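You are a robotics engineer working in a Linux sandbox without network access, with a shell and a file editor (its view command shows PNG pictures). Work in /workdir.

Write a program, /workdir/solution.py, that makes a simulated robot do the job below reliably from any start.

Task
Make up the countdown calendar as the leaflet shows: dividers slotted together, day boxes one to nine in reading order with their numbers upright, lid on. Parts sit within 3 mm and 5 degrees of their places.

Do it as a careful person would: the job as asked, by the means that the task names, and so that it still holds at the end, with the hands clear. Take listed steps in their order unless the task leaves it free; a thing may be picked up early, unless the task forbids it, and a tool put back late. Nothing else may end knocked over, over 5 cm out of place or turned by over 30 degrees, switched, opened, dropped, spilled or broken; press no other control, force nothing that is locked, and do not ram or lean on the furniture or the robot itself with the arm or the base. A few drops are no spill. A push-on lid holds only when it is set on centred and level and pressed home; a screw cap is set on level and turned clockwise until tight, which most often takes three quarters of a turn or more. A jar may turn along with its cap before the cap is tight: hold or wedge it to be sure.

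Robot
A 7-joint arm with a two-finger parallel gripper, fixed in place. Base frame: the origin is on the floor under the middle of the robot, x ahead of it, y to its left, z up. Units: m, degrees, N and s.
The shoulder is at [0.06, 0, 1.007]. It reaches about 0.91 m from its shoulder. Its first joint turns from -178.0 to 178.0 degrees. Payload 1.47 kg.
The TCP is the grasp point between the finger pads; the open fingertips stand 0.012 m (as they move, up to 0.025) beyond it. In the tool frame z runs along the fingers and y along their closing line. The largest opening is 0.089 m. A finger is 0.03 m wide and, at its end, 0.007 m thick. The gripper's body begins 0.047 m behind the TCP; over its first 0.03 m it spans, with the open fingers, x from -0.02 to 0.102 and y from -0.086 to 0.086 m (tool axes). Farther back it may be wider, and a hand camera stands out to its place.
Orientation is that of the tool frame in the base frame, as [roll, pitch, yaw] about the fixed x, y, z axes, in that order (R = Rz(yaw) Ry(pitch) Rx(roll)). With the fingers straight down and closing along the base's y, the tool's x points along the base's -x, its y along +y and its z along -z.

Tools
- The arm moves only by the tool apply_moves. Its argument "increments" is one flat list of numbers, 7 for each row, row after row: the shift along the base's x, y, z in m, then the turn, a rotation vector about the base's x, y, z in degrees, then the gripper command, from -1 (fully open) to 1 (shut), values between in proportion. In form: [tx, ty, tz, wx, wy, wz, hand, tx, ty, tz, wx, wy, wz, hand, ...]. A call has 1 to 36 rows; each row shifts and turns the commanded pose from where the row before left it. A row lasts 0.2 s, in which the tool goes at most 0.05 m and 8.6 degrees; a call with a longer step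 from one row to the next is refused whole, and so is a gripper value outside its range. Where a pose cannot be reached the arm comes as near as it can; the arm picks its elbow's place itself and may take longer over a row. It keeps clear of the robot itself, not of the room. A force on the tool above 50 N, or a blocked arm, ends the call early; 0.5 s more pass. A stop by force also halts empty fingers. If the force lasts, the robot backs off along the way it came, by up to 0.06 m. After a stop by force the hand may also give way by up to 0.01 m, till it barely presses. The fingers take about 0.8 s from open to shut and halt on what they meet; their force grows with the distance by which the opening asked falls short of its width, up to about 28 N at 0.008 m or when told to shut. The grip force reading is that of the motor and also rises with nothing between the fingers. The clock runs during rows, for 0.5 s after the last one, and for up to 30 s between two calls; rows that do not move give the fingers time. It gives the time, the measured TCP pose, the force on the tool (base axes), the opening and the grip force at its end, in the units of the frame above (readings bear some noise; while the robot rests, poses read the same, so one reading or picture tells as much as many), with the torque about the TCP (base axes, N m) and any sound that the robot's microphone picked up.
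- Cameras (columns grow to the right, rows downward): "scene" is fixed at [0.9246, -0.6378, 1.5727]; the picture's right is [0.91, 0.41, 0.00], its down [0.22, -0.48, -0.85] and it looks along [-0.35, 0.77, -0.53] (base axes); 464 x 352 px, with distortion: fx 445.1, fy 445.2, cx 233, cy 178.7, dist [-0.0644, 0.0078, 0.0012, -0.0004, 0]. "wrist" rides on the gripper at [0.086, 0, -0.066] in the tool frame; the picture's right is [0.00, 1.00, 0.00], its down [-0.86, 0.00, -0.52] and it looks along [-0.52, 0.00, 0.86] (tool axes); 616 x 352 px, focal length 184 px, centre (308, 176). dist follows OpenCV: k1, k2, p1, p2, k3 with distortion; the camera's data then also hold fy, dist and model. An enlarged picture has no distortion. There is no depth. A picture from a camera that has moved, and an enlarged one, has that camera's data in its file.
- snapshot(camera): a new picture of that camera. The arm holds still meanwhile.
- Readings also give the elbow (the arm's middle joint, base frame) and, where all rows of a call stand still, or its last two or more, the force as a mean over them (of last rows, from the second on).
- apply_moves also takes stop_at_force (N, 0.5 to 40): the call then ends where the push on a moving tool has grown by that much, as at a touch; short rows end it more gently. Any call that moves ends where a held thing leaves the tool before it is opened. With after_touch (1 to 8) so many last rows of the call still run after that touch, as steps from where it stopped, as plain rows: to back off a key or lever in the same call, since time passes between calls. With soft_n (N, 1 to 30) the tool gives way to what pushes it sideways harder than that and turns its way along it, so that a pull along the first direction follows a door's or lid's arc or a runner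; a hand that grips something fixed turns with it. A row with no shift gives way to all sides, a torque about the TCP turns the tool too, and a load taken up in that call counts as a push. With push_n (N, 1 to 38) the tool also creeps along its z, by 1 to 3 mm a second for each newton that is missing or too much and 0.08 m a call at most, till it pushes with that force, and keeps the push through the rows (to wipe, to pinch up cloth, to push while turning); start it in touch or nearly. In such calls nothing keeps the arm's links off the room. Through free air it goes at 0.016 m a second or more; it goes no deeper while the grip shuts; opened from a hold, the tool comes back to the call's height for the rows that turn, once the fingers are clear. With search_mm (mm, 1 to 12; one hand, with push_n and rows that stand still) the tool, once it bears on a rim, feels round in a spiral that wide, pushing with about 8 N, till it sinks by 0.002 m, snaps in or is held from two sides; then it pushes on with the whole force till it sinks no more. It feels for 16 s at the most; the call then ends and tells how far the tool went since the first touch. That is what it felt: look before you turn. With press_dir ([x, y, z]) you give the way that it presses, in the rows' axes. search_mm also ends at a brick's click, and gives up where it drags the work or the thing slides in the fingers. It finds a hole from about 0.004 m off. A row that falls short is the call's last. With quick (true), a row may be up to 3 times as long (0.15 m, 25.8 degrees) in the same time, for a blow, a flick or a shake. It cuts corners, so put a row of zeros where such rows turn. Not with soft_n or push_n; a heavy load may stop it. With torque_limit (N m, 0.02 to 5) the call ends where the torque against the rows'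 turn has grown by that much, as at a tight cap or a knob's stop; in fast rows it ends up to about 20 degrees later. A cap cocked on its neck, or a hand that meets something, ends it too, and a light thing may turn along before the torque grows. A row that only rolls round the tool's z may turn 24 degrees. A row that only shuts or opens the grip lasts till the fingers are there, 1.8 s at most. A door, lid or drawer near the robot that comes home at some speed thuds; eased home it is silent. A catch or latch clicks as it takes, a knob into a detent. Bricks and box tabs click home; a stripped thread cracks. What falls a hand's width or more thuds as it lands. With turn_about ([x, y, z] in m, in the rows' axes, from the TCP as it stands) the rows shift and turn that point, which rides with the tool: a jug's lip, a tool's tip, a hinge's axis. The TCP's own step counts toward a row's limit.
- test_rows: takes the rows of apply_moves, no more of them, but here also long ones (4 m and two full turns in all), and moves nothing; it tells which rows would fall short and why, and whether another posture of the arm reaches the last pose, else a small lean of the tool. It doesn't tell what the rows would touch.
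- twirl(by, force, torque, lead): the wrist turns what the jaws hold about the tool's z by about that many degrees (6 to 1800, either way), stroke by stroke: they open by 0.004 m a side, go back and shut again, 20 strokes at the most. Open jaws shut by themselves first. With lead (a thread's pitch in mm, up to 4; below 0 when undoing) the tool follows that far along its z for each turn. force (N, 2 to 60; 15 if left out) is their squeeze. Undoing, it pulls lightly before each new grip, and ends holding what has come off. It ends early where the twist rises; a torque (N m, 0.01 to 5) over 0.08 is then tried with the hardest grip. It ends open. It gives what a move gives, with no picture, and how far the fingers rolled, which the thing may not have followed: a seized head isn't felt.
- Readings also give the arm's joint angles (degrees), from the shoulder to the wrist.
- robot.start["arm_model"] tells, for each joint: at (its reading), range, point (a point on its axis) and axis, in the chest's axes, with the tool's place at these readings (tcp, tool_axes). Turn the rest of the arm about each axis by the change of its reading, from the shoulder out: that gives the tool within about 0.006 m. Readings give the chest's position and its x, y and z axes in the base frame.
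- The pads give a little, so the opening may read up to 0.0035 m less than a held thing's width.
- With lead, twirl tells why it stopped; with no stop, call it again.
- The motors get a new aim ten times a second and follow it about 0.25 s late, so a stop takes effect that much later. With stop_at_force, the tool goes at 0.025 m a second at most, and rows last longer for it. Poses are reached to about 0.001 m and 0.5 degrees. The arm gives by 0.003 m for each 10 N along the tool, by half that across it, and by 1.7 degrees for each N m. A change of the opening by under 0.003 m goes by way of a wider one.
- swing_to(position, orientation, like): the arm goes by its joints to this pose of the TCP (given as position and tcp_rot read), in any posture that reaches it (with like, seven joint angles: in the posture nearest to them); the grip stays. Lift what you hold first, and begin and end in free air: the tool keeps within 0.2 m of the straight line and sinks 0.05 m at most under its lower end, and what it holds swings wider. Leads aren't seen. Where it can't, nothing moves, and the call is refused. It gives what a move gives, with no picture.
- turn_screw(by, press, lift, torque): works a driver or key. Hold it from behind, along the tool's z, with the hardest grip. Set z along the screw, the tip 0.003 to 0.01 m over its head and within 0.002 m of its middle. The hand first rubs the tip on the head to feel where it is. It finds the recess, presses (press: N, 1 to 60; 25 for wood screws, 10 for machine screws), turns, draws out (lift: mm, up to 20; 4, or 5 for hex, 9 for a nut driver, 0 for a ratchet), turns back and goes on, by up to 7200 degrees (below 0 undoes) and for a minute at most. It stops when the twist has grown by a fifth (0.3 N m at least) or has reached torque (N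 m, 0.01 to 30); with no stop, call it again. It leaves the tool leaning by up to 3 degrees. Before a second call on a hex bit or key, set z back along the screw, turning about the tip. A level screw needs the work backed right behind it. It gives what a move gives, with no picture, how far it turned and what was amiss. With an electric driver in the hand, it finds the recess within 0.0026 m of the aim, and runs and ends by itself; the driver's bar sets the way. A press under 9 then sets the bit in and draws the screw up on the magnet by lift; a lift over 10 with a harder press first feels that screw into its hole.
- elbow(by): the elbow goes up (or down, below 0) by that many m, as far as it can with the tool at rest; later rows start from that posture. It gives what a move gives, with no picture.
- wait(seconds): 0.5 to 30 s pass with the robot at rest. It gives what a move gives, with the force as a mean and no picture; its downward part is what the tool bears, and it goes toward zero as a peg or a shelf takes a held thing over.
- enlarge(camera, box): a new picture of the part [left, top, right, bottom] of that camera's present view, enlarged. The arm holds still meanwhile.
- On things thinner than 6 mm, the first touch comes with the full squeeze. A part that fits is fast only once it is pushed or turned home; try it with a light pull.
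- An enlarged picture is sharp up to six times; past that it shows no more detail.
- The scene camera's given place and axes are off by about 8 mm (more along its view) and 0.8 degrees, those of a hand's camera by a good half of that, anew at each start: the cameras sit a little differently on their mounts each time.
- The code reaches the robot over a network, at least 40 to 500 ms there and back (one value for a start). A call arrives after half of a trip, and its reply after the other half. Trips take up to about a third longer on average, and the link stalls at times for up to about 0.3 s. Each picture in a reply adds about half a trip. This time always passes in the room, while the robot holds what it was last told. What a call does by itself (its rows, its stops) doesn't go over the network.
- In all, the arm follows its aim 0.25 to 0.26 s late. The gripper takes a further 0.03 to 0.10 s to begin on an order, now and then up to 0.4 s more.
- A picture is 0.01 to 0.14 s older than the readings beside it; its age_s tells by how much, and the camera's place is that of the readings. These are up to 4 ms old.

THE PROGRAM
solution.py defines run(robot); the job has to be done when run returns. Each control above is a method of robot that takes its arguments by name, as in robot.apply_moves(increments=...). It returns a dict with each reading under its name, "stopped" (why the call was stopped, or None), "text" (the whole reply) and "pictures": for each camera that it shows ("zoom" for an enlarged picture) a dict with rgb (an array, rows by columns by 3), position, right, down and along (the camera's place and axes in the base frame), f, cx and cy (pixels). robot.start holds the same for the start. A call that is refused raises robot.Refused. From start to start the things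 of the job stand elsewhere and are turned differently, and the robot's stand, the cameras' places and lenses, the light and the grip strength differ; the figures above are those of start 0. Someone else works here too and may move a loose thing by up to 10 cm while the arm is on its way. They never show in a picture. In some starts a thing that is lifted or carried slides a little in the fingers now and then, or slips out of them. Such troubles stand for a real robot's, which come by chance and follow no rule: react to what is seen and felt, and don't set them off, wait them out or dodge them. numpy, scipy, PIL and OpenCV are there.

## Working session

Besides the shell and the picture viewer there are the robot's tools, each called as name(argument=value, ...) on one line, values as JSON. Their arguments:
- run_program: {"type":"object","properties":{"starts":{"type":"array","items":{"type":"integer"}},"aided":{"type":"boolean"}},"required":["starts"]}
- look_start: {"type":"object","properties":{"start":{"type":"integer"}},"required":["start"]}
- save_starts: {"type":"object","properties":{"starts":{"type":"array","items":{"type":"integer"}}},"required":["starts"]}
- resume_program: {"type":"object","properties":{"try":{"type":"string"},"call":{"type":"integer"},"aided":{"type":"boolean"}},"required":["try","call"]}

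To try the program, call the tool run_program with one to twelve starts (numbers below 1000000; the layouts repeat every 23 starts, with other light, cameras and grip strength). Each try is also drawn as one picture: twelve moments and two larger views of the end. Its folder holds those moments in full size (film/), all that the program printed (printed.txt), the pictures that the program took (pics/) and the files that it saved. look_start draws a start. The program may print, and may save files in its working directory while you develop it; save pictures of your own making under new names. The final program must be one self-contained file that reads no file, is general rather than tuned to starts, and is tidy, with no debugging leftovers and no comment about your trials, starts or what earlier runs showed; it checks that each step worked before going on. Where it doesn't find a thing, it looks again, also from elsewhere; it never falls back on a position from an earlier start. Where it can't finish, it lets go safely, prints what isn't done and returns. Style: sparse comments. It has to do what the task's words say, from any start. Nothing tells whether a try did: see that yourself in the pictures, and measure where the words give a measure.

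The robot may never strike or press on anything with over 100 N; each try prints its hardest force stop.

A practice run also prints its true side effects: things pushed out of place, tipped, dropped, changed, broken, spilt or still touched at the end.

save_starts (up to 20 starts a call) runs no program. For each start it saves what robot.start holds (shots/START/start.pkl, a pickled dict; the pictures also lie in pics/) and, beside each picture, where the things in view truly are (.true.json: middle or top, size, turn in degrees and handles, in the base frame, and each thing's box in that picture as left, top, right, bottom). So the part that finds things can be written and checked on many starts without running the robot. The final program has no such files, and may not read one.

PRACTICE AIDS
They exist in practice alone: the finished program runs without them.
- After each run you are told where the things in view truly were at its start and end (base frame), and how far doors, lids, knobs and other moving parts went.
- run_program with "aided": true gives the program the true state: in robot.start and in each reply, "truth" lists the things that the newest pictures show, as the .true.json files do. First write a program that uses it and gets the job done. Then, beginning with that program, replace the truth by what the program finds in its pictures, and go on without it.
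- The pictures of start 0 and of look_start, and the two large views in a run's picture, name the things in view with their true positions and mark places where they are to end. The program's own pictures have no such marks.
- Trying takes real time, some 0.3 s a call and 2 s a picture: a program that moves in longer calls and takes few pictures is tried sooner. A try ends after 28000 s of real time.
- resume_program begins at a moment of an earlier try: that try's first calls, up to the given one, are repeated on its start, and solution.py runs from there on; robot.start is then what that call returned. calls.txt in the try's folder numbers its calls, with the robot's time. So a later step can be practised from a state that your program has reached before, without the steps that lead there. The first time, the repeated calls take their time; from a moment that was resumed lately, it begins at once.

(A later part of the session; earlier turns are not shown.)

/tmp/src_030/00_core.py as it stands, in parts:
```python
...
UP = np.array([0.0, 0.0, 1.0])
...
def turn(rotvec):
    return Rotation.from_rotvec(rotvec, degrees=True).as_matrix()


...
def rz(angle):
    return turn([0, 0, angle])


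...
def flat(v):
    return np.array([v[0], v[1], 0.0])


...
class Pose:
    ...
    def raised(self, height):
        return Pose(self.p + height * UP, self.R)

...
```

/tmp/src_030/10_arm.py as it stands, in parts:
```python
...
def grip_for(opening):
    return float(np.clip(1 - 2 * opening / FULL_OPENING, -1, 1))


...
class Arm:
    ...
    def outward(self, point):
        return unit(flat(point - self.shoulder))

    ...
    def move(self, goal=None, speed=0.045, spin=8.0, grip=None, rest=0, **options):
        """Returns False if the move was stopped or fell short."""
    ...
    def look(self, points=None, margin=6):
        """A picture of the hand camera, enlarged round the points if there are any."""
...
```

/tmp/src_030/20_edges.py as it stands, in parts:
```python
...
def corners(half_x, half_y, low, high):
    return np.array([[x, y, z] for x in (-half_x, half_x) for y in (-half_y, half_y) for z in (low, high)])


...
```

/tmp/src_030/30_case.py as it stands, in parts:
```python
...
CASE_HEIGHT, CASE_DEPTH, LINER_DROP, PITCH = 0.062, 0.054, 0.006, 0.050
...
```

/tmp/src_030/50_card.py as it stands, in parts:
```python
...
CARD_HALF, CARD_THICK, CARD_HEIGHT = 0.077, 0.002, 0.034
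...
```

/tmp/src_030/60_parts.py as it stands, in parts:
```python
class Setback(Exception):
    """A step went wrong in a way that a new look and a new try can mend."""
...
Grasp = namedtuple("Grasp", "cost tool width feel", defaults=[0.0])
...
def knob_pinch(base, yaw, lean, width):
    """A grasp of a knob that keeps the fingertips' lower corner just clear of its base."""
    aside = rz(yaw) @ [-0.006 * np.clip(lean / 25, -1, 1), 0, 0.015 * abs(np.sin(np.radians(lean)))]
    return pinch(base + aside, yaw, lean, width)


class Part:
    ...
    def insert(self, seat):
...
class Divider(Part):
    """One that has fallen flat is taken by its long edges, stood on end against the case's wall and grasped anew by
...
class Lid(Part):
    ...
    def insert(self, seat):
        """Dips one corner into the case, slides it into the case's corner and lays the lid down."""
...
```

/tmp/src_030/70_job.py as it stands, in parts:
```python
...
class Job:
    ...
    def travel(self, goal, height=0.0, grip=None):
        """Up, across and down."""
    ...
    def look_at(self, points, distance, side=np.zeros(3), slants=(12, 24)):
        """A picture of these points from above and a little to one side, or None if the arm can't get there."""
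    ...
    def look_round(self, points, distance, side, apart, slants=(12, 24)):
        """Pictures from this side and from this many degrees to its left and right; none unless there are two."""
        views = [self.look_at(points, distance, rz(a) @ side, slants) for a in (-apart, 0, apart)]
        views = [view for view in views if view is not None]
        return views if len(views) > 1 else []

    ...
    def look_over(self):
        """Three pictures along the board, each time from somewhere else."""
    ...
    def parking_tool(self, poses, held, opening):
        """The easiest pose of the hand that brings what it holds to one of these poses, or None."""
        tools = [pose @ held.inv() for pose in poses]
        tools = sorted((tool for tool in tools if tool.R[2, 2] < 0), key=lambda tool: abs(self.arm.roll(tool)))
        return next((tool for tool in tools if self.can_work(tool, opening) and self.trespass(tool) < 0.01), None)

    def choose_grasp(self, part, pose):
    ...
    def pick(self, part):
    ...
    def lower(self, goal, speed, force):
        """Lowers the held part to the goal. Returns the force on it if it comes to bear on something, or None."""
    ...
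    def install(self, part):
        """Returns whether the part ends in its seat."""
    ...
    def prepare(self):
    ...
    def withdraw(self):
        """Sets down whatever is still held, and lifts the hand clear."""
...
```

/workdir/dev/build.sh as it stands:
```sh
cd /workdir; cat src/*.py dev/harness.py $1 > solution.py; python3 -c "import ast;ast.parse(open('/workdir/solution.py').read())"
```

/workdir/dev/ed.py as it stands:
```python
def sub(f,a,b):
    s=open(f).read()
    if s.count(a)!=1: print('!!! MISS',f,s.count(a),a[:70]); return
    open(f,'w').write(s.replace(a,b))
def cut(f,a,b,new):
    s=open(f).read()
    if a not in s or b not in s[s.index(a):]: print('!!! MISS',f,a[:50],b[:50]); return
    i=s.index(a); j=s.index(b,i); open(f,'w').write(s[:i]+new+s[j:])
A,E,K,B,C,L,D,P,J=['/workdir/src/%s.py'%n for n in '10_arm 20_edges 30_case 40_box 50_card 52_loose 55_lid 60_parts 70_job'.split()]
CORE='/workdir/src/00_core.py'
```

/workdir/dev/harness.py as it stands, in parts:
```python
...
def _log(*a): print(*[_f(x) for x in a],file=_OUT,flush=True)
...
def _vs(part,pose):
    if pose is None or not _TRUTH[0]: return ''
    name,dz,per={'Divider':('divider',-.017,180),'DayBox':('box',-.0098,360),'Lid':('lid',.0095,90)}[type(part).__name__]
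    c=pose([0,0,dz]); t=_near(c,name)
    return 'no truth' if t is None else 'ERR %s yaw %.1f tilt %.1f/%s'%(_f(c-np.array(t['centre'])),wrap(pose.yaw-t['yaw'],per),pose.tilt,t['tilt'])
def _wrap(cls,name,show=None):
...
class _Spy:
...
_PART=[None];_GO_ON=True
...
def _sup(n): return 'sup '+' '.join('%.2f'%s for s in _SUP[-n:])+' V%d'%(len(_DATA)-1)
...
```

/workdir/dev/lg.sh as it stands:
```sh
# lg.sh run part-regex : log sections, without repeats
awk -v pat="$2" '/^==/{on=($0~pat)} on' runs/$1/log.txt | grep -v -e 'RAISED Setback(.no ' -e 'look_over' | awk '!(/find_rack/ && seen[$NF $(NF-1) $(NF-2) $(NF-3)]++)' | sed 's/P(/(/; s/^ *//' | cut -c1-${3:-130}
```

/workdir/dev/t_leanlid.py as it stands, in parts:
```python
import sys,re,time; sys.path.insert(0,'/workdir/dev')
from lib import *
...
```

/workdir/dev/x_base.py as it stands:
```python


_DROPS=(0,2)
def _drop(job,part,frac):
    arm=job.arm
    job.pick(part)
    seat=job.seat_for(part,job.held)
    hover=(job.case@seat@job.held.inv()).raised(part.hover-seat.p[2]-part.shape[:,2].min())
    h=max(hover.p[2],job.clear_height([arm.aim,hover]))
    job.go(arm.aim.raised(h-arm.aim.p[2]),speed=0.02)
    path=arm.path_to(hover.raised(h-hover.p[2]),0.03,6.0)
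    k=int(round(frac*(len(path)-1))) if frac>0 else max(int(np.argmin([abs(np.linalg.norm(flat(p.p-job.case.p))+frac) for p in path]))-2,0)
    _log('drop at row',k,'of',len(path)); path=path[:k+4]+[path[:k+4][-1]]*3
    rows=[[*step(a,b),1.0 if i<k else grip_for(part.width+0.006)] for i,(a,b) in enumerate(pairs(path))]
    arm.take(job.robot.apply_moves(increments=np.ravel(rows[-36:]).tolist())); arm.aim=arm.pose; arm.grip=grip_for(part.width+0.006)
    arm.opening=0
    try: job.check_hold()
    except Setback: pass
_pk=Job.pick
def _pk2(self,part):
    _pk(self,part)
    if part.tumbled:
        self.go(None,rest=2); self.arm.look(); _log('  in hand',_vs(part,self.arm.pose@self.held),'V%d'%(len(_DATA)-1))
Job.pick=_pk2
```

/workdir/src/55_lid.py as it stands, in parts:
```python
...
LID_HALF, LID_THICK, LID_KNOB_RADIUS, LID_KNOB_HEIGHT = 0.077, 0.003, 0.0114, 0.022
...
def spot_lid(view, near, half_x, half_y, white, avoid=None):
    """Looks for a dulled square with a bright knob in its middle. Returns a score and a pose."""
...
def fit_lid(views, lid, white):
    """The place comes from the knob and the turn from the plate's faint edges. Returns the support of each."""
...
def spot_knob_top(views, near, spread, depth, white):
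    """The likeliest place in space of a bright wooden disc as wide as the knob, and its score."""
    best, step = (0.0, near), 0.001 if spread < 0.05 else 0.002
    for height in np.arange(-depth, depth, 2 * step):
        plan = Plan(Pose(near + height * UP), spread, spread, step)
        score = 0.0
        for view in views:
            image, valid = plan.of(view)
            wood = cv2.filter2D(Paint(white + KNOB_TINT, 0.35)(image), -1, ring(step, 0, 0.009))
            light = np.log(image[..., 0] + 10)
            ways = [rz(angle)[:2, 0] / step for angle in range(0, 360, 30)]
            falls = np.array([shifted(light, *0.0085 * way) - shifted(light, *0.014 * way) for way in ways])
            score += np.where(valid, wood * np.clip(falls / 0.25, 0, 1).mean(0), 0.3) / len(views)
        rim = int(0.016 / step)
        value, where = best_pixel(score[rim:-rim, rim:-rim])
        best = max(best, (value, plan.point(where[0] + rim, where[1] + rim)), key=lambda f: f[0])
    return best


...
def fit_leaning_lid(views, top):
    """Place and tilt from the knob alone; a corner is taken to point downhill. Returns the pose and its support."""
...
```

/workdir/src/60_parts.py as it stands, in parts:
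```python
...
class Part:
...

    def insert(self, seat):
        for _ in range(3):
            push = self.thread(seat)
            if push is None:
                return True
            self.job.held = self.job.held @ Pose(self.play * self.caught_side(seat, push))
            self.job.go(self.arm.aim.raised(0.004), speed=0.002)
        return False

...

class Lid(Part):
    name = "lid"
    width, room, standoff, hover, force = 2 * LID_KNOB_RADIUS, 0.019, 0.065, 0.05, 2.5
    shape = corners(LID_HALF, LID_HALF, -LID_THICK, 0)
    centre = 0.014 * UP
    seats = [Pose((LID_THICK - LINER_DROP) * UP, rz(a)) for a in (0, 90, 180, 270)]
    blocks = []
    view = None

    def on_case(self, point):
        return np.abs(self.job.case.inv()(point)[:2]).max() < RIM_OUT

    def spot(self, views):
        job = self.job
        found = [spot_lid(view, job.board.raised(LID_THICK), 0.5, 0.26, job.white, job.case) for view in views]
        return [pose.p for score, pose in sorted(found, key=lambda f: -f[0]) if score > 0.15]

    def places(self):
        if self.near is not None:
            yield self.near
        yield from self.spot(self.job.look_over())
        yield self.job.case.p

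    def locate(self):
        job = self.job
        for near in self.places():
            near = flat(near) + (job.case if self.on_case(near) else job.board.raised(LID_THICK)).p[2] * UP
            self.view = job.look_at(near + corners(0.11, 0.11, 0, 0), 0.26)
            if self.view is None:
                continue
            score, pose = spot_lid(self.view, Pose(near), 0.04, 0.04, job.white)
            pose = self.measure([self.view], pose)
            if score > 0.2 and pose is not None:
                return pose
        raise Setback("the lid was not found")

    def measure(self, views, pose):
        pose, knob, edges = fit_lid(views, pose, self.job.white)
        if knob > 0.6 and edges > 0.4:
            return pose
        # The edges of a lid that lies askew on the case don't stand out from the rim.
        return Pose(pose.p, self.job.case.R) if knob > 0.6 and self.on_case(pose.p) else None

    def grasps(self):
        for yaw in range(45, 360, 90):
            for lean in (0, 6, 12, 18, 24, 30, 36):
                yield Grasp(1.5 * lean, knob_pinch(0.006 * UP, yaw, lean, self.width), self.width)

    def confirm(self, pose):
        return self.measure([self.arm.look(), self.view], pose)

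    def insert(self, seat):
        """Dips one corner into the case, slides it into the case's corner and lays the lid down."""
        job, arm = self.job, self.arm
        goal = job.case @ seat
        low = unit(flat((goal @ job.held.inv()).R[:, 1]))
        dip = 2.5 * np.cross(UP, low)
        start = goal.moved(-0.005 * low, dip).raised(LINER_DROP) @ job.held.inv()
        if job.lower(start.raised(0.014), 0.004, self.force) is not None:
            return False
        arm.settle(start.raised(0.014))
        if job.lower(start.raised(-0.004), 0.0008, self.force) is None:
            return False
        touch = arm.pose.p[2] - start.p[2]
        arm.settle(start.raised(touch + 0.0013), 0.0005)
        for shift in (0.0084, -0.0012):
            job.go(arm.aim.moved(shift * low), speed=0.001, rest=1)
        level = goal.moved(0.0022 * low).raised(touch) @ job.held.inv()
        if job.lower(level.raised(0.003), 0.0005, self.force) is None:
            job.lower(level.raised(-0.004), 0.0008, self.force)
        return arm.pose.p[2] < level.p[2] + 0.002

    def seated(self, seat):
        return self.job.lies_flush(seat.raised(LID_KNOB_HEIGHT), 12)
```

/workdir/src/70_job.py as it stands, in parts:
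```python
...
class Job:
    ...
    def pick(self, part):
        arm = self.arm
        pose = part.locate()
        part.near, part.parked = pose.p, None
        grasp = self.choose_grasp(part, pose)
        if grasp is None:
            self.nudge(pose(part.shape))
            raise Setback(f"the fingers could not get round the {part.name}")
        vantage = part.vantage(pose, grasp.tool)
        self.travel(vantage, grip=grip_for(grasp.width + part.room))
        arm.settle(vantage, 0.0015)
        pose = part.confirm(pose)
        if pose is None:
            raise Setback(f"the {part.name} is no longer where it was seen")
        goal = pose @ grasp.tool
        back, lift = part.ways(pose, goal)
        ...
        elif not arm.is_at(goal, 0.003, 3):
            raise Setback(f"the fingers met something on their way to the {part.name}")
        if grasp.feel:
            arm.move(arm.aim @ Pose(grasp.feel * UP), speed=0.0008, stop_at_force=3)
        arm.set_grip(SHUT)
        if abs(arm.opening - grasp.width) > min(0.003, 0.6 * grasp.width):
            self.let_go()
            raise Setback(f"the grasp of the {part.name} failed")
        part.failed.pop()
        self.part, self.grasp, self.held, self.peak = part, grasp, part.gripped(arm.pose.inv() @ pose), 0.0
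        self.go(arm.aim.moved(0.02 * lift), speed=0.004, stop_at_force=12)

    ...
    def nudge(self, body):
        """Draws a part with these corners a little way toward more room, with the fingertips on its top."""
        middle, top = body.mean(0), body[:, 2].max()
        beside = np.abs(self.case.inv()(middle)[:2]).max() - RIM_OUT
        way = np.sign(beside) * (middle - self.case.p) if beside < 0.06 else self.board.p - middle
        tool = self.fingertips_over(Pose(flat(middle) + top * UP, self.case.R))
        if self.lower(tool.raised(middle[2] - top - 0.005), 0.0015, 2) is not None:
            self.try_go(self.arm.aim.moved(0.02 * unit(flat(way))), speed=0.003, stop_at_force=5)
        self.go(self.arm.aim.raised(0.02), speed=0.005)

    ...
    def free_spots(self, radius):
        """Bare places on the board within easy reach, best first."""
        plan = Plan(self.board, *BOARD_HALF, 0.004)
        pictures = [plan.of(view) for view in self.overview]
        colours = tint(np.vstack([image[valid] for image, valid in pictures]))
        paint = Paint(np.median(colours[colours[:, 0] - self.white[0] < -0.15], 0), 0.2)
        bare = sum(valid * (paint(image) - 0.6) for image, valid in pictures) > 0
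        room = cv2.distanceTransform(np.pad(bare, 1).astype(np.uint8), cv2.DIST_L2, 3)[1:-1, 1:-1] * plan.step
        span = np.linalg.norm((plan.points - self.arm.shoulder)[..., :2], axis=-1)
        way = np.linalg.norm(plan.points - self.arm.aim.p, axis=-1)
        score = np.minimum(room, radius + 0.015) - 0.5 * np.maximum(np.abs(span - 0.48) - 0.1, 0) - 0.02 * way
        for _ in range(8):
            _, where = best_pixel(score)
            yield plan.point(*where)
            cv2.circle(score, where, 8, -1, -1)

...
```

```bash
cd /workdir && cat > /tmp/e.py <<'EOF'
import sys; sys.path.insert(0,'/workdir/dev')
from ed import *
cut(P,"class Lid(Part):","    def insert(self, seat):\n        \"\"\"Dips",'''class Lid(Part):
    name = "lid"
    width, room, standoff, hover, force = 2 * LID_KNOB_RADIUS, 0.019, 0.065, 0.05, 2.5
    shape = corners(LID_HALF, LID_HALF, -LID_THICK, 0)
    centre, tallest = 0.014 * UP, 0.11
    resting = [Pose((LID_THICK - LINER_DROP) * UP, rz(a)) for a in (0, 90, 180, 270)]
    blocks = []
    view = None

    @property
    def seats(self):
        """The turn of a tumbled lid is not known, so it has to be laid on the board and found anew."""
        return [] if self.tumbled else self.resting

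    def places(self):
        job = self.job
        if self.near is not None:
            yield self.near
        found = [spot_lid(view, job.board.raised(LID_THICK), 0.5, 0.26, job.white, job.case) for view in job.look_over()]
        yield from (pose.p for score, pose in sorted(found, key=lambda f: -f[0]) if score > 0.15)
        yield from (job.case.p, job.board([-0.25, 0, 0]), job.board([0.25, 0, 0]))

    def level_lid(self, near):
        job = self.job
        self.view, self.tumbled = job.look_at(near + corners(0.11, 0.11, 0, 0), 0.26), False
        if self.view is None:
            return None
        score, pose = spot_lid(self.view, Pose(near), 0.04, 0.04, job.white)
        pose, knob, edges = fit_lid([self.view], pose, job.white)
        return pose if score > 0.2 and knob > 0.6 and edges > 0.4 else None

    def any_lid(self, near):
        """A lid that may lean or lie on other things, found by its knob."""
        job = self.job
        middle, side = flat(near) + (job.board.p[2] + 0.055) * UP, self.arm.outward(near)
        views = job.look_round(middle + corners(0.13, 0.13, 0, 0), 0.24, side, 120)
        score, top = spot_knob_top(views, middle, 0.17, 0.045, job.white)
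        views = job.look_round(top + corners(0.035, 0.035, -0.02, 0), 0.18, side, 120, (18, 30)) if score > 0.4 else []
        if not views:
            return None
        pose, support = fit_leaning_lid(views, spot_knob_top(views, top, 0.03, 0.016, job.white)[1])
        if support < 0.55:
            return None
        level = pose.tilt < 6 and pose.p[2] < job.board.p[2] + 0.01 and self.level_lid(pose.p)
        self.tumbled, job.peak = not level, pose(self.shape)[:, 2].max()
        return level or pose

    def locate(self):
        at_rest = self.near is None or self.parked
        for near in self.places():
            on_board = flat(near) + (self.job.board.p[2] + LID_THICK) * UP
            pose = at_rest and self.level_lid(on_board) or self.any_lid(near)
            if pose:
                return pose
        raise Setback("the lid was not found")

    def grasps(self):
        for yaw in range(45, 360, 90):
            for lean in (0, 6, 12, 18, 24, 30, 36):
                yield Grasp(1.5 * lean, knob_pinch(0.006 * UP, yaw, lean, self.width), self.width)

    def confirm(self, pose):
        if self.tumbled:
            return pose
        better, knob, edges = fit_lid([self.arm.look(), self.view], pose, self.job.white)
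        return better if knob > 0.6 and edges > 0.25 else None

''')
sub(J,'''        grasp = self.choose_grasp(part, pose)
        if grasp is None:
            self.nudge''','''        grasp = self.choose_grasp(part, pose)
        if grasp is None or part.tumbled and len(part.failed) > 2:
            part.failed.clear()
            self.nudge''')
sub(J,"        part.failed.pop()\n","        part.failed.clear()\n")
sub(J,"speed=0.003, stop_at_force=5)","speed=0.002, push_n=4, press_dir=[0, 0, -1])")
sub(J,'''        for _ in range(8):
            try:''','''        for _ in range(10):
            try:''')
EOF
python /tmp/e.py
cat > dev/x_lid.py <<'EOF'
def _lay(job,part,where):
    arm=job.arm; job.pick(part)
    opts=[job.case@Pose(R=rz(q))@Pose([0,where*np.sign(r),0.003],turn([r,0,0]))@Pose(CARD_HEIGHT*UP)@Pose(R=rz(a)) for a in (0,180) for q in (0,90) for r in (28,-28)]
    tool=job.parking_tool(opts,job.held,0.016)
    if tool is None: raise Setback("no lay")
    job.travel(tool.raised(0.03)); job.lower(tool,0.003,3); part.near=(arm.pose@job.held).p; job.held=None
    arm.move(grip=grip_for(0.016),rest=2); arm.move(arm.aim@Pose([0,0,-0.04]),speed=0.005); job.peak=job.board.p[2]+0.07
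_wrap(Lid,'level_lid',lambda s,r,n:(r,_vs(s,r),_sup(2)))
_wrap(Lid,'any_lid',lambda s,r,n:(r,_vs(s,r),s.tumbled,_sup(1)))
def run(robot):
    global _OUT
    _OUT=open('log.txt','w'); robot=_Spy(robot)
    try:
        job=Job(robot); job.prepare(); arm=job.arm
        rng=np.random.default_rng(int(abs(robot.start['position'][0])*1e4)+1)
        part=Divider(job,'brown',1); _PART[0]=part.name
        try: _lay(job,part,-0.035); _log('== laid')
        except Setback as e: _log('setback',e)
        ok=job.install(part); print(part.name,ok)
        job.withdraw()
        part=Lid(job); _PART[0]='lid'
        for _ in range(2):
            try: _drop(job,part,-rng.uniform(0.03,0.14)); break
            except Setback as e: _log('setback',e)
        ok=job.install(part); print(part.name,ok)
        job.withdraw()
    except Exception: _log(traceback.format_exc()); raise
    finally: pickle.dump(_DATA,open('views.pkl','wb'))
EOF
sh dev/build.sh "dev/x_base.py dev/x_lid.py"; grep -n "def spot_knob_top" -A3 src/55_lid.py | head
```

```text
100:def spot_knob_top(views, near, spread, depth, white):
101-    """The likeliest place in space of a bright wooden disc as wide as the knob, and its score."""
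102-    best, step = (0.0, near), 0.001 if spread < 0.05 else 0.002
103-    for height in np.arange(-depth, depth, 2 * step):
```

```bash
cd /workdir && cat > /tmp/e.py <<'EOF'
import sys; sys.path.insert(0,'/workdir/dev')
from ed import *
sub(D,"        score = 0.0\n","        score = np.zeros(plan.points.shape[:2])\n")
EOF
python /tmp/e.py; sh dev/build.sh "dev/x_base.py dev/x_lid.py"
```

```text
(no output)
```

run_program(starts=[3,14,9,16,22,20,5,11], aided=true)

```text
start 3: the program ran to its end; ended at 492 s after 258 calls; force stops 0; side effects: none; picture: runs/031_start3/film.png
truly, at the start (base frame, m): calendar case middle [0.286, 0.456, 0.779], turned -45.0 degrees; divider middle [0.152, 0.626, 0.771], turned -45.0 degrees; divider middle [0.209, 0.682, 0.771], turned -45.0 degrees; divider middle [0.124, 0.598, 0.771], turned -45.0 degrees; divider middle [0.18, 0.654, 0.771], turned -45.0 degrees; day box middle [0.185, 0.323, 0.77], turned -161.0 degrees; day box middle [0.142, 0.788, 0.77], turned 105.0 degrees; day box middle [0.54, 0.389, 0.77], turned 160.0 degrees; day box middle [0.054, 0.526, 0.77], turned 82.0 degrees; day box middle [0.307, 0.256, 0.77], turned 148.0 degrees; day box middle [0.446, 0.293, 0.77], turned -129.0 degrees; day box middle [-0.049, 0.606, 0.77], turned 168.0 degrees; day box middle [0.378, 0.581, 0.768], turned 101.0 degrees; day box middle [0.007, 0.771, 0.767], turned -85.0 degrees; calendar lid middle [0.505, 0.117, 0.76], turned 6.0 degrees; project board middle [0.272, 0.442, 0.744], turned -45.0 degrees
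truly, at the end (base frame, m): calendar case middle [0.285, 0.459, 0.779], turned -46.0 degrees; divider middle [0.303, 0.477, 0.773], turned -46.0 degrees; divider middle [0.209, 0.682, 0.771], turned -45.0 degrees; divider middle [0.124, 0.598, 0.771], turned -45.0 degrees; divider middle [0.18, 0.654, 0.771], turned -45.0 degrees; day box middle [0.185, 0.323, 0.77], turned -161.0 degrees; day box middle [0.142, 0.788, 0.77], turned 105.0 degrees; day box middle [0.54, 0.389, 0.77], turned 160.0 degrees; day box middle [0.054, 0.526, 0.77], turned 82.0 degrees; day box middle [0.307, 0.256, 0.77], turned 148.0 degrees; day box middle [0.446, 0.293, 0.77], turned -129.0 degrees; day box middle [-0.049, 0.606, 0.77], turned 168.0 degrees; day box middle [0.378, 0.581, 0.768], turned 101.0 degrees; day box middle [0.007, 0.771, 0.767], turned -85.0 degrees; calendar lid middle [0.286, 0.459, 0.816], turned 44.0 degrees; project board middle [0.272, 0.442, 0.744], turned -45.0 degrees
the fingers could not get round the brown divider
the brown divider has to be grasped anew
brown divider True
the lid has to be grasped anew
lid True

start 14: the program ran to its end; ended at 584 s after 292 calls; force stops 0; side effects: none; picture: runs/031_start14/film.png
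truly, at the start (base frame, m): calendar case middle [0.47, 0.271, 0.779], turned -44.0 degrees; divider middle [0.334, 0.439, 0.771], turned -44.0 degrees; divider middle [0.39, 0.496, 0.771], turned -44.0 degrees; divider middle [0.306, 0.411, 0.771], turned -44.0 degrees; divider middle [0.362, 0.468, 0.771], turned -44.0 degrees; day box middle [0.414, 0.148, 0.77], turned 34.0 degrees; day box middle [0.405, 0.595, 0.762], turned -77.0 degrees; day box middle [0.62, -0.08, 0.77], turned -109.0 degrees; day box middle [0.249, 0.307, 0.77], turned 140.0 degrees; day box middle [0.542, 0.005, 0.77], turned 126.0 degrees; day box middle [0.663, 0.294, 0.768], turned 89.0 degrees; day box middle [0.123, 0.428, 0.77], turned 41.0 degrees; day box middle [0.449, 0.077, 0.77], turned 158.0 degrees; day box middle [0.172, 0.502, 0.77], turned 169.0 degrees; calendar lid middle [0.734, 0.041, 0.76], turned 0.0 degrees; card stand middle [0.348, 0.453, 0.758], turned -44.0 degrees
truly, at the end (base frame, m): calendar case middle [0.47, 0.27, 0.779], turned -44.0 degrees; divider middle [0.488, 0.289, 0.773], turned 136.0 degrees; divider middle [0.39, 0.496, 0.771], turned -45.0 degrees; divider middle [0.306, 0.411, 0.771], turned -45.0 degrees; divider middle [0.362, 0.468, 0.771], turned -45.0 degrees; day box middle [0.414, 0.148, 0.77], turned 34.0 degrees; day box middle [0.405, 0.595, 0.762], turned -77.0 degrees; day box middle [0.62, -0.08, 0.77], turned -109.0 degrees; day box middle [0.249, 0.307, 0.77], turned 140.0 degrees; day box middle [0.542, 0.005, 0.77], turned 126.0 degrees; day box middle [0.663, 0.294, 0.768], turned 89.0 degrees; day box middle [0.123, 0.428, 0.77], turned 41.0 degrees; day box middle [0.449, 0.077, 0.77], turned 158.0 degrees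; day box middle [0.172, 0.502, 0.77], turned 169.0 degrees; calendar lid middle [0.471, 0.269, 0.816], turned -44.0 degrees; project board middle [0.456, 0.256, 0.744], turned -44.0 degrees
the fingers could not get round the brown divider
the brown divider has to be grasped anew
brown divider True
the lid has to be grasped anew
lid True

start 9: the program ran to its end; ended at 548 s after 234 calls; force stops 0; side effects: none; picture: runs/031_start9/film.png
truly, at the start (base frame, m): calendar case middle [0.397, 0.355, 0.779], turned -45.0 degrees; divider middle [0.263, 0.525, 0.771], turned -45.0 degrees; divider middle [0.32, 0.582, 0.771], turned -45.0 degrees; divider middle [0.235, 0.497, 0.771], turned -45.0 degrees; divider middle [0.292, 0.554, 0.771], turned -45.0 degrees; day box middle [0.314, 0.254, 0.77], turned -102.0 degrees; day box middle [0.138, 0.449, 0.77], turned -75.0 degrees; day box middle [0.609, 0.329, 0.77], turned -177.0 degrees; day box middle [0.215, 0.665, 0.77], turned -133.0 degrees; day box middle [0.548, -0.035, 0.77], turned -10.0 degrees; day box middle [0.356, 0.129, 0.769], turned -151.0 degrees; day box middle [0.163, 0.612, 0.77], turned 148.0 degrees; day box middle [0.589, 0.039, 0.77], turned -61.0 degrees; day box middle [0.026, 0.569, 0.767], turned -92.0 degrees; calendar lid middle [0.729, 0.205, 0.76], turned 57.0 degrees; project board middle [0.383, 0.341, 0.744], turned -45.0 degrees
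truly, at the end (base frame, m): calendar case middle [0.399, 0.356, 0.779], turned -45.0 degrees; divider middle [0.417, 0.373, 0.773], turned 135.0 degrees; divider middle [0.32, 0.582, 0.771], turned -45.0 degrees; divider middle [0.235, 0.497, 0.771], turned -45.0 degrees; divider middle [0.292, 0.554, 0.771], turned -45.0 degrees; day box middle [0.314, 0.254, 0.77], turned -102.0 degrees; day box middle [0.138, 0.449, 0.77], turned -75.0 degrees; day box middle [0.609, 0.329, 0.77], turned -177.0 degrees; day box middle [0.215, 0.665, 0.77], turned -133.0 degrees; day box middle [0.548, -0.035, 0.77], turned -10.0 degrees; day box middle [0.356, 0.129, 0.769], turned -151.0 degrees; day box middle [0.163, 0.612, 0.77], turned 148.0 degrees; day box middle [0.589, 0.039, 0.77], turned -61.0 degrees; day box middle [0.026, 0.569, 0.767], turned -92.0 degrees; calendar lid middle [0.399, 0.356, 0.816], turned 135.0 degrees; project board middle [0.383, 0.341, 0.744], turned -45.0 degrees
the brown divider has to be grasped anew
brown divider True
the lid has to be grasped anew
lid True

start 16: the program ran to its end; ended at 1203 s after 619 calls; force stops 0; side effects: none; picture: runs/031_start16/film.png
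truly, at the start (base frame, m): calendar case middle [0.39, 0.429, 0.779], turned 27.0 degrees; divider middle [0.223, 0.555, 0.771], turned -45.0 degrees; divider middle [0.279, 0.612, 0.771], turned -45.0 degrees; divider middle [0.194, 0.527, 0.771], turned -45.0 degrees; divider middle [0.251, 0.583, 0.771], turned -45.0 degrees; day box middle [0.457, 0.148, 0.77], turned 66.0 degrees; day box middle [0.006, 0.494, 0.77], turned -98.0 degrees; day box middle [0.496, 0.058, 0.77], turned 23.0 degrees; day box middle [0.165, 0.325, 0.77], turned 113.0 degrees; day box middle [0.261, 0.271, 0.77], turned -81.0 degrees; day box middle [0.57, 0.395, 0.767], turned -35.0 degrees; day box middle [0.044, 0.666, 0.766], turned -21.0 degrees; day box middle [0.448, 0.24, 0.77], turned 72.0 degrees; day box middle [0.141, 0.681, 0.77], turned -177.0 degrees; calendar lid middle [0.683, 0.235, 0.76], turned 75.0 degrees
truly, at the end (base frame, m): calendar case middle [0.39, 0.429, 0.779], turned 27.0 degrees; divider middle [0.379, 0.452, 0.773], turned -154.0 degrees; divider middle [0.28, 0.612, 0.771], turned -45.0 degrees; divider middle [0.195, 0.527, 0.771], turned -45.0 degrees; divider middle [0.251, 0.584, 0.771], turned -45.0 degrees; day box middle [0.457, 0.148, 0.77], turned 66.0 degrees; day box middle [0.006, 0.494, 0.77], turned -98.0 degrees; day box middle [0.496, 0.058, 0.77], turned 22.0 degrees; day box middle [0.165, 0.325, 0.77], turned 113.0 degrees; day box middle [0.261, 0.271, 0.77], turned -81.0 degrees; day box middle [0.575, 0.408, 0.762], turned -40.0 degrees; day box middle [0.044, 0.666, 0.766], turned -21.0 degrees; day box middle [0.445, 0.24, 0.77], turned 77.0 degrees; day box middle [0.141, 0.681, 0.77], turned -177.0 degrees;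 calendar lid middle [0.548, 0.28, 0.76], turned 111.0 degrees; project board middle [0.343, 0.371, 0.744], turned -45.0 degrees
the fingers could not get round the brown divider
the brown divider has to be grasped anew
brown divider True
the lid has to be grasped anew
the lid has to be grasped anew
the lid has to be grasped anew
the lid has to be grasped anew
the lid has to be grasped anew
the lid has to be grasped anew
the lid has to be grasped anew
the lid has to be grasped anew
the lid has to be grasped anew
the lid has to be grasped anew
lid False

start 22: the program ran to its end; ended at 565 s after 279 calls; force stops 0; side effects: none; picture: runs/031_start22/film.png
truly, at the start (base frame, m): calendar case middle [0.439, 0.402, 0.779], turned -44.0 degrees; divider middle [0.302, 0.569, 0.771], turned -44.0 degrees; divider middle [0.357, 0.627, 0.771], turned -44.0 degrees; divider middle [0.274, 0.54, 0.771], turned -44.0 degrees; divider middle [0.33, 0.598, 0.771], turned -44.0 degrees; day box middle [0.319, 0.336, 0.77], turned -11.0 degrees; day box middle [0.264, 0.729, 0.77], turned 82.0 degrees; day box middle [0.507, 0.161, 0.77], turned 119.0 degrees; day box middle [0.176, 0.391, 0.769], turned 157.0 degrees; day box middle [0.361, 0.208, 0.768], turned 160.0 degrees; day box middle [0.468, 0.554, 0.77], turned -124.0 degrees; day box middle [0.141, 0.691, 0.766], turned 141.0 degrees; day box middle [0.594, 0.073, 0.77], turned 122.0 degrees; day box middle [0.199, 0.657, 0.77], turned 137.0 degrees; calendar lid middle [0.759, 0.217, 0.76], turned -170.0 degrees; project board middle [0.425, 0.387, 0.744], turned -44.0 degrees
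truly, at the end (base frame, m): calendar case middle [0.44, 0.402, 0.779], turned -44.0 degrees; divider middle [0.458, 0.42, 0.773], turned 136.0 degrees; divider middle [0.357, 0.626, 0.771], turned -44.0 degrees; divider middle [0.274, 0.54, 0.771], turned -44.0 degrees; divider middle [0.329, 0.598, 0.771], turned -44.0 degrees; day box middle [0.319, 0.336, 0.77], turned -11.0 degrees; day box middle [0.264, 0.729, 0.77], turned 82.0 degrees; day box middle [0.507, 0.16, 0.77], turned 119.0 degrees; day box middle [0.176, 0.391, 0.769], turned 157.0 degrees; day box middle [0.361, 0.208, 0.768], turned 160.0 degrees; day box middle [0.468, 0.554, 0.77], turned -124.0 degrees; day box middle [0.141, 0.691, 0.766], turned 141.0 degrees; day box middle [0.594, 0.073, 0.77], turned 122.0 degrees; day box middle [0.199, 0.657, 0.77], turned 137.0 degrees; calendar lid middle [0.441, 0.402, 0.816], turned -134.0 degrees; project board middle [0.425, 0.387, 0.744], turned -44.0 degrees
the brown divider has to be grasped anew
brown divider True
the lid has to be grasped anew
the lid has to be grasped anew
lid True

start 20: the program ran to its end; ended at 1430 s after 749 calls; force stops 0; side effects: none; picture: runs/031_start20/film.png
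truly, at the start (base frame, m): calendar case middle [0.445, 0.492, 0.779], turned -53.0 degrees; divider middle [0.258, 0.59, 0.771], turned -45.0 degrees; divider middle [0.315, 0.647, 0.771], turned -45.0 degrees; divider middle [0.23, 0.562, 0.771], turned -45.0 degrees; divider middle [0.286, 0.619, 0.771], turned -45.0 degrees; day box middle [0.538, 0.248, 0.77], turned 168.0 degrees; day box middle [0.071, 0.506, 0.77], turned -78.0 degrees; day box middle [0.243, 0.328, 0.77], turned -20.0 degrees; day box middle [0.016, 0.612, 0.768], turned -158.0 degrees; day box middle [0.317, 0.259, 0.77], turned 130.0 degrees; day box middle [0.631, 0.145, 0.77], turned -137.0 degrees; day box middle [0.072, 0.679, 0.767], turned -55.0 degrees; day box middle [0.467, 0.317, 0.77], turned -28.0 degrees; day box middle [0.176, 0.687, 0.77], turned -18.0 degrees; calendar lid middle [0.714, 0.308, 0.76], turned 43.0 degrees; card stand middle [0.272, 0.605, 0.758], turned -45.0 degrees
truly, at the end (base frame, m): calendar case middle [0.446, 0.493, 0.779], turned -53.0 degrees; divider middle [0.466, 0.508, 0.773], turned 127.0 degrees; divider middle [0.229, 0.563, 0.771], turned -45.0 degrees; divider middle [0.286, 0.619, 0.771], turned -45.0 degrees; day box middle [0.541, 0.254, 0.77], turned 168.0 degrees; day box middle [0.071, 0.506, 0.77], turned -78.0 degrees; day box middle [0.243, 0.329, 0.77], turned -21.0 degrees; day box middle [0.016, 0.612, 0.768], turned -158.0 degrees; day box middle [0.317, 0.259, 0.77], turned 130.0 degrees; day box middle [0.634, 0.146, 0.77], turned -138.0 degrees; day box middle [0.072, 0.679, 0.767], turned -55.0 degrees; day box middle [0.467, 0.317, 0.77], turned -28.0 degrees; day box middle [0.176, 0.687, 0.77], turned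 -18.0 degrees; calendar lid middle [0.529, 0.138, 0.778], turned 19.0 degrees; project board middle [0.378, 0.407, 0.744], turned -45.0 degrees
the fingers could not get round the brown divider
the fingers met something on their way to the brown divider
the brown divider has to be grasped anew
brown divider True
the lid has to be grasped anew
the lid has to be grasped anew
the lid has to be grasped anew
the lid has to be grasped anew
the lid has to be grasped anew
the lid has to be grasped anew
the lid has to be grasped anew
the lid has to be grasped anew
the lid has to be grasped anew
the lid has to be grasped anew
lid False

start 5: the program ran to its end; ended at 478 s after 268 calls; force stops 0; side effects: none; picture: runs/031_start5/film.png
truly, at the start (base frame, m): calendar case middle [0.463, 0.279, 0.779], turned -45.0 degrees; divider middle [0.329, 0.449, 0.771], turned -45.0 degrees; divider middle [0.385, 0.506, 0.771], turned -45.0 degrees; divider middle [0.301, 0.421, 0.771], turned -45.0 degrees; divider middle [0.357, 0.477, 0.771], turned -45.0 degrees; day box middle [0.542, -0.011, 0.77], turned -28.0 degrees; day box middle [0.423, 0.641, 0.762], turned 46.0 degrees; day box middle [0.613, 0.23, 0.77], turned 21.0 degrees; day box middle [0.086, 0.464, 0.769], turned -18.0 degrees; day box middle [0.626, -0.086, 0.77], turned -14.0 degrees; day box middle [0.489, 0.097, 0.77], turned 160.0 degrees; day box middle [0.33, 0.213, 0.77], turned -67.0 degrees; day box middle [0.376, 0.133, 0.77], turned -121.0 degrees; day box middle [0.204, 0.335, 0.77], turned 70.0 degrees; calendar lid middle [0.742, 0.139, 0.76], turned 34.0 degrees
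truly, at the end (base frame, m): calendar case middle [0.463, 0.279, 0.779], turned -45.0 degrees; divider middle [0.481, 0.297, 0.773], turned 135.0 degrees; divider middle [0.385, 0.505, 0.771], turned -45.0 degrees; divider middle [0.3, 0.42, 0.771], turned -45.0 degrees; divider middle [0.357, 0.477, 0.771], turned -45.0 degrees; day box middle [0.542, -0.011, 0.77], turned -28.0 degrees; day box middle [0.423, 0.641, 0.762], turned 46.0 degrees; day box middle [0.613, 0.23, 0.77], turned 21.0 degrees; day box middle [0.086, 0.464, 0.769], turned -18.0 degrees; day box middle [0.626, -0.086, 0.77], turned -14.0 degrees; day box middle [0.489, 0.097, 0.77], turned 160.0 degrees; day box middle [0.33, 0.213, 0.77], turned -67.0 degrees; day box middle [0.376, 0.133, 0.77], turned -121.0 degrees; day box middle [0.204, 0.335, 0.77], turned 70.0 degrees; calendar lid middle [0.463, 0.278, 0.816], turned -45.0 degrees; project board middle [0.449, 0.265, 0.744], turned -45.0 degrees
a move was stopped: None
the brown divider slipped out of the fingers
brown divider True
the lid has to be grasped anew
the grasp of the lid failed
lid True

start 11: the program ran to its end; ended at 1055 s after 507 calls; force stops 0; side effects: none; picture: runs/031_start11/film.png
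truly, at the start (base frame, m): calendar case middle [0.332, 0.397, 0.779], turned 126.0 degrees; divider middle [0.258, 0.587, 0.771], turned -44.0 degrees; divider middle [0.314, 0.644, 0.771], turned -44.0 degrees; divider middle [0.23, 0.558, 0.771], turned -44.0 degrees; divider middle [0.286, 0.616, 0.771], turned -44.0 degrees; day box middle [0.403, 0.148, 0.769], turned 4.0 degrees; day box middle [0.171, 0.684, 0.77], turned 49.0 degrees; day box middle [0.453, 0.54, 0.77], turned 146.0 degrees; day box middle [0.502, 0.333, 0.77], turned 37.0 degrees; day box middle [0.499, 0.117, 0.77], turned -131.0 degrees; day box middle [0.584, 0.403, 0.77], turned 71.0 degrees; day box middle [0.077, 0.508, 0.77], turned 69.0 degrees; day box middle [0.594, 0.096, 0.77], turned 174.0 degrees; day box middle [0.124, 0.77, 0.762], turned -75.0 degrees; calendar lid middle [0.713, 0.218, 0.76], turned -83.0 degrees; project board middle [0.38, 0.404, 0.744], turned -44.0 degrees
truly, at the end (base frame, m): calendar case middle [0.332, 0.398, 0.779], turned 126.0 degrees; divider middle [0.312, 0.383, 0.773], turned -54.0 degrees; divider middle [0.314, 0.644, 0.771], turned -45.0 degrees; divider middle [0.23, 0.559, 0.771], turned -45.0 degrees; divider middle [0.286, 0.616, 0.771], turned -45.0 degrees; day box middle [0.402, 0.148, 0.769], turned 4.0 degrees; day box middle [0.171, 0.684, 0.77], turned 49.0 degrees; day box middle [0.453, 0.54, 0.77], turned 146.0 degrees; day box middle [0.502, 0.333, 0.77], turned 37.0 degrees; day box middle [0.499, 0.117, 0.77], turned -131.0 degrees; day box middle [0.584, 0.403, 0.77], turned 71.0 degrees; day box middle [0.077, 0.508, 0.77], turned 69.0 degrees; day box middle [0.593, 0.095, 0.77], turned 174.0 degrees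; day box middle [0.124, 0.77, 0.762], turned -75.0 degrees; calendar lid middle [0.333, 0.398, 0.816], turned -54.0 degrees; project board middle [0.38, 0.404, 0.744], turned -44.0 degrees
the fingers could not get round the brown divider
the brown divider has to be grasped anew
the brown divider has to be grasped anew
brown divider True
the lid has to be grasped anew
lid True
```

```bash
cd /workdir; for s in 16 20; do echo "--- $s"; sh dev/lg.sh 031_start$s 'lid' 150 | head -32; done; echo --- 5;  grep -n -B6 -A8 'stopped: None' runs/031_start5/log.txt | cut -c1-200; sh dev/lg.sh 031_start5 'lid' 150 | head -30
```

```text
--- 16
== lid call 176 view 39 t 382
any_lid (445.5 391.2 812.2 y-1.4 t0.3) ERR [0.5 0.2 -0.3] yaw -19.4 tilt 0.3/0 True sup 0.46 V44
locate (445.5 391.2 812.2 y-1.4 t0.3) ERR [0.5 0.2 -0.3] yaw -19.4 tilt 0.3/0 sup 0.46 V44
choose_grasp 0 (0.0 0.0 30.8 y-135.0 t0.0) 22.8 tumbled slant 0 roll 1
confirm (445.5 391.2 812.2 y-1.4 t0.3) ERR [0.5 0.2 -0.3] yaw -19.4 tilt 0.3/0 sup 0.52 0.46 V44
pick (-0.0 -0.0 30.4 y-135.0 t0.3) open 22.8
in hand ERR [-0.2 -0.4 -0.3] yaw -19.4 tilt 0.2/0 V45
lower bears: part (73.6 -204.0 -42.4 y-51.6 t0.4) F [0.2 1.2 2.0]
put_aside done (73.1 -204.5 -42.2 y-51.7 t0.4) slant 0 j7 -0.3 model 10
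level_lid None  sup 0.55 0.12 V46
any_lid (544.8 280.0 767.7 y37.7 t12.7) ERR [-0.1 -0.2 -0.1] yaw 44.7 tilt 12.7/13 True sup 0.44 V52
locate (544.8 280.0 767.7 y37.7 t12.7) ERR [-0.1 -0.2 -0.1] yaw 44.7 tilt 12.7/13 sup 0.44 V52
choose_grasp 0 (0.0 0.0 30.8 y135.0 t0.0) 22.8 tumbled slant 13 roll 30
confirm (544.8 280.0 767.7 y37.7 t12.7) ERR [-0.1 -0.2 -0.1] yaw 44.7 tilt 12.7/13 sup 0.44 0.44 V52
pick (0.4 -0.4 31.0 y134.9 t0.0) open 22.7 cpu8
in hand ERR [-0.0 -0.6 -0.9] yaw -44.3 tilt 12.7/13 V53
lower bears: part (73.3 -203.7 -41.2 y38.2 t0.3) F [-0.1 -1.5 2.0]
put_aside done (73.1 -203.5 -41.2 y38.2 t0.3) slant 0 j7 7.7 model 10.2
level_lid None  sup 0.52 0.15 V54
any_lid (550.8 281.2 767.6 y-15.5 t11.7) ERR [-0.3 -0.5 -0.1] yaw -41.5 tilt 11.7/13 True sup 0.42 V60
locate (550.8 281.2 767.6 y-15.5 t11.7) ERR [-0.3 -0.5 -0.1] yaw -41.5 tilt 11.7/13 sup 0.42 V60
choose_grasp 0 (0.0 0.0 30.8 y-135.0 t0.0) 22.8 tumbled slant 12 roll -15
confirm (550.8 281.2 767.6 y-15.5 t11.7) ERR [-0.3 -0.5 -0.1] yaw -41.5 tilt 11.7/13 sup 0.41 0.42 V60
pick (0.5 0.5 30.9 y-134.9 t0.2) open 22.9
in hand ERR [-0.3 0.2 -0.1] yaw -41.5 tilt 11.8/13 V61
lower bears: part (73.9 -205.2 -41.0 y-51.9 t0.4) F [0.1 -0.4 2.1]
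put_aside done (73.6 -205.1 -40.9 y-52.0 t0.3) slant 0 j7 12.5 model 9.73
level_lid None  sup 0.54 0.12 V62
any_lid (551.3 280.3 766.6 y-26.6 t11.6) ERR [-0.1 -0.5 -0.1] yaw 43.4 tilt 11.6/12 True sup 0.44 V68
locate (551.3 280.3 766.6 y-26.6 t11.6) ERR [-0.1 -0.5 -0.1] yaw 43.4 tilt 11.6/12 sup 0.44 V68
choose_grasp 0 (0.0 0.0 30.8 y-135.0 t0.0) 22.8 tumbled slant 12 roll -5
confirm (551.3 280.3 766.6 y-26.6 t11.6) ERR [-0.1 -0.5 -0.1] yaw 43.4 tilt 11.6/12 sup 0.42 0.44 V68
--- 20
== lid call 205 view 52 t 435
any_lid (563.7 409.0 791.0 y-7.2 t22.2) ERR [-0.1 0.2 -0.2] yaw -1.2 tilt 22.2/22 True sup 0.42 V57
locate (563.7 409.0 791.0 y-7.2 t22.2) ERR [-0.1 0.2 -0.2] yaw -1.2 tilt 22.2/22 sup 0.42 V57
choose_grasp 0 (0.0 0.0 30.8 y-135.0 t0.0) 22.8 tumbled slant 22 roll -19
confirm (563.7 409.0 791.0 y-7.2 t22.2) ERR [-0.1 0.2 -0.2] yaw -1.2 tilt 22.2/22 sup 0.36 0.42 V57
pick (-0.0 -0.0 30.8 y-135.1 t0.4) open 22.9
in hand ERR [0.2 -0.2 -0.4] yaw -1.2 tilt 22.2/22 V58
lower bears: part (-46.0 -173.9 -5.5 y67.9 t0.2) F [-0.5 -0.8 2.5]
lower bears: part (-70.5 -194.8 -23.1 y67.5 t0.9) F [-0.0 -0.1 2.6]
lower bears: part (-15.3 -165.6 -4.9 y67.7 t0.3) F [-0.3 -0.7 2.0]
lower bears: part (33.8 -166.5 -11.2 y67.7 t0.4) F [-0.4 -0.3 2.3]
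lower bears: part (330.1 -149.5 -35.5 y27.7 t0.6) F [-0.0 -0.3 3.0]
put_aside done (330.1 -149.5 -35.5 y27.7 t0.6) slant 0 j7 -2.5 model -3.63
level_lid None  sup 0.73 0.08 V59
any_lid (529.1 139.9 768.3 y-160.3 t13.3) ERR [0.1 -0.1 -0.4] yaw 43.7 tilt 13.3/13 True sup 0.45 V65
locate (529.1 139.9 768.3 y-160.3 t13.3) ERR [0.1 -0.1 -0.4] yaw 43.7 tilt 13.3/13 sup 0.45 V65
choose_grasp 0 (0.0 0.0 30.8 y45.0 t0.0) 22.8 tumbled slant 13 roll -26
confirm (529.1 139.9 768.3 y-160.3 t13.3) ERR [0.1 -0.1 -0.4] yaw 43.7 tilt 13.3/13 sup 0.66 0.45 V65
pick (0.2 0.2 31.0 y44.9 t0.1) open 22.9
in hand ERR [0.2 0.2 0.1] yaw 43.7 tilt 13.3/13 V66
lower bears: part (-45.0 -174.4 -22.0 y-112.2 t0.6) F [-1.0 -1.3 2.5]
lower bears: part (331.3 -149.3 -38.6 y-152.5 t0.4) F [-0.2 -0.3 1.5]
put_aside done (331.3 -149.5 -38.6 y-152.5 t0.4) slant 0 j7 0.6 model -2.84
level_lid None  sup 0.61 0.17 V67
any_lid (530.4 139.0 769.1 y-100.7 t11.9) ERR [-0.2 -0.1 0.4] yaw -28.7 tilt 11.9/13 True sup 0.52 V73
locate (530.4 139.0 769.1 y-100.7 t11.9) ERR [-0.2 -0.1 0.4] yaw -28.7 tilt 11.9/13 sup 0.52 V73
choose_grasp 9 (0.8 0.8 32.3 y45.0 t6.0) 22.8 tumbled slant 13 roll -131
confirm (530.4 139.0 769.1 y-100.7 t11.9) ERR [-0.2 -0.1 0.4] yaw -28.7 tilt 11.9/13 sup 0.43 0.52 V73
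pick (0.7 0.7 32.3 y44.9 t6.4) open 22.9
in hand ERR [0.4 -0.5 0.4] yaw -28.7 tilt 11.9/13 V74
lower bears: part (-45.6 -174.1 -22.8 y-112.2 t0.3) F [0.2 -0.2 1.7]
lower bears: part (331.0 -149.0 -41.9 y-152.0 t0.6) F [0.7 0.3 1.8]
--- 5
11-  confirm P(328.9 448.5 787.7 y-45.0 t0.0) ERR [-0.1 -0.5 -0.3] yaw -0.0 tilt 0.0/0 sup 0.86 0.84 V11
12-  pick RAISED Setback('the brown divider slipped out of the fingers')
13-setback the brown divider slipped out of the fingers
14-== brown divider call 40 view 12 t 73.4
15-   !! 41 stopped in row 1: the held thing left the tool; the commanded pose is now the measured one open 0.0001
16-   !! 43 stopped in row 2: the held thing left the tool; the commanded pose is now the measured one open 0.0001
17:   locate RAISED Setback('a move was stopped: None')
18-    measure ERR [0.6 0.1 0.2] yaw -0.2 tilt 0.2/0 moved [0.1 0.3 -0.0] sup 0.82 V18
19-  locate P(329.6 448.0 788.2 y134.8 t0.2) ERR [0.6 0.1 0.2] yaw -0.2 tilt 0.2/0 sup 0.82 V18 cpu10
20-  choose_grasp 0 P(0.0 0.0 10.5 y180.0 t0.0) 2 tumbled slant 0 roll -76
21-  confirm P(329.6 448.0 788.2 y134.8 t0.2) ERR [0.6 0.1 0.2] yaw -0.2 tilt 0.2/0 sup 0.50 0.82 V18
22- pick P(-0.3 -0.0 10.8 y180.0 t0.1) open 1.1 cpu11
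23-   !! 72 stopped in row 2: the held thing left the tool; the commanded pose is now the measured one open 0
24-    measure ERR [0.6 -0.3 0.4] yaw -0.2 tilt 0.2/0 moved [-0.1 -0.2 0.2] sup 0.79 V25
25-  locate P(329.6 447.7 788.4 y134.8 t0.2) ERR [0.6 -0.3 0.4] yaw -0.2 tilt 0.2/0 sup 0.79 V25 cpu11
== lid call 150 view 33 t 282
any_lid (523.8 248.6 813.2 y21.6 t1.1) ERR [-0.0 0.5 0.7] yaw -19.4 tilt 1.1/0 True sup 0.52 V38
locate (523.8 248.6 813.2 y21.6 t1.1) ERR [-0.0 0.5 0.7] yaw -19.4 tilt 1.1/0 sup 0.52 V38
choose_grasp 0 (0.0 0.0 30.8 y-135.0 t0.0) 22.8 tumbled slant 1 roll -39
confirm (523.8 248.6 813.2 y21.6 t1.1) ERR [-0.0 0.5 0.7] yaw -19.4 tilt 1.1/0 sup 0.48 0.52 V38
pick (-0.2 -0.2 30.2 y-135.2 t0.0) open 22.7
in hand ERR [0.1 0.1 0.7] yaw -19.4 tilt 1.3/0 V39
lower bears: part (244.5 -35.6 -58.4 y0.4 t0.4) F [-0.9 1.4 2.3]
put_aside done (244.4 -36.0 -58.4 y0.3 t0.3) slant 0 j7 3.2 model 7.85
level_lid (610.7 81.0 750.7 y64.9 t0.0) ERR [-0.3 -0.0 0.2] yaw -0.1 tilt 0.0/0 sup 0.95 0.82 V40
locate (610.7 81.0 750.7 y64.9 t0.0) ERR [-0.3 -0.0 0.2] yaw -0.1 tilt 0.0/0 sup 0.82 V40
choose_grasp 0 (0.0 0.0 30.8 y135.0 t0.0) 22.8
confirm (610.6 80.9 750.9 y64.9 t0.0) ERR [-0.4 -0.1 0.4] yaw -0.1 tilt 0.0/0 sup 0.94 0.77 V41
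pick RAISED Setback('the grasp of the lid failed')
level_lid (674.1 93.3 751.0 y64.8 t0.0) ERR [0.1 0.3 0.5] yaw -0.2 tilt 0.0/0 sup 0.94 0.80 V48
any_lid (674.1 93.3 751.0 y64.8 t0.0) ERR [0.1 0.3 0.5] yaw -0.2 tilt 0.0/0 False sup 0.80 V48
locate (674.1 93.3 751.0 y64.8 t0.0) ERR [0.1 0.3 0.5] yaw -0.2 tilt 0.0/0 sup 0.80 V48
choose_grasp 0 (0.0 0.0 30.8 y135.0 t0.0) 22.8
confirm (674.0 93.4 751.5 y64.8 t0.0) ERR [0.0 0.4 1.0] yaw -0.2 tilt 0.0/0 sup 0.91 0.75 V49
pick (-0.1 0.1 31.0 y135.1 t0.2) open 23
lower bears: part (-4.2 4.1 3.9 y90.1 t2.7) F [-0.4 -0.5 2.3]
lower bears: part (1.0 -1.1 -2.4 y90.0 t0.1) F [-0.1 0.1 2.0]
insert in off seat (-1.1 -1.0 0.6 y-0.0 t0.1)
lies_flush True -1.8
seated True ERR [1.0 0.4 -55.6] yaw 0.0 tilt 0.0/0 sup 0.84 V50
```

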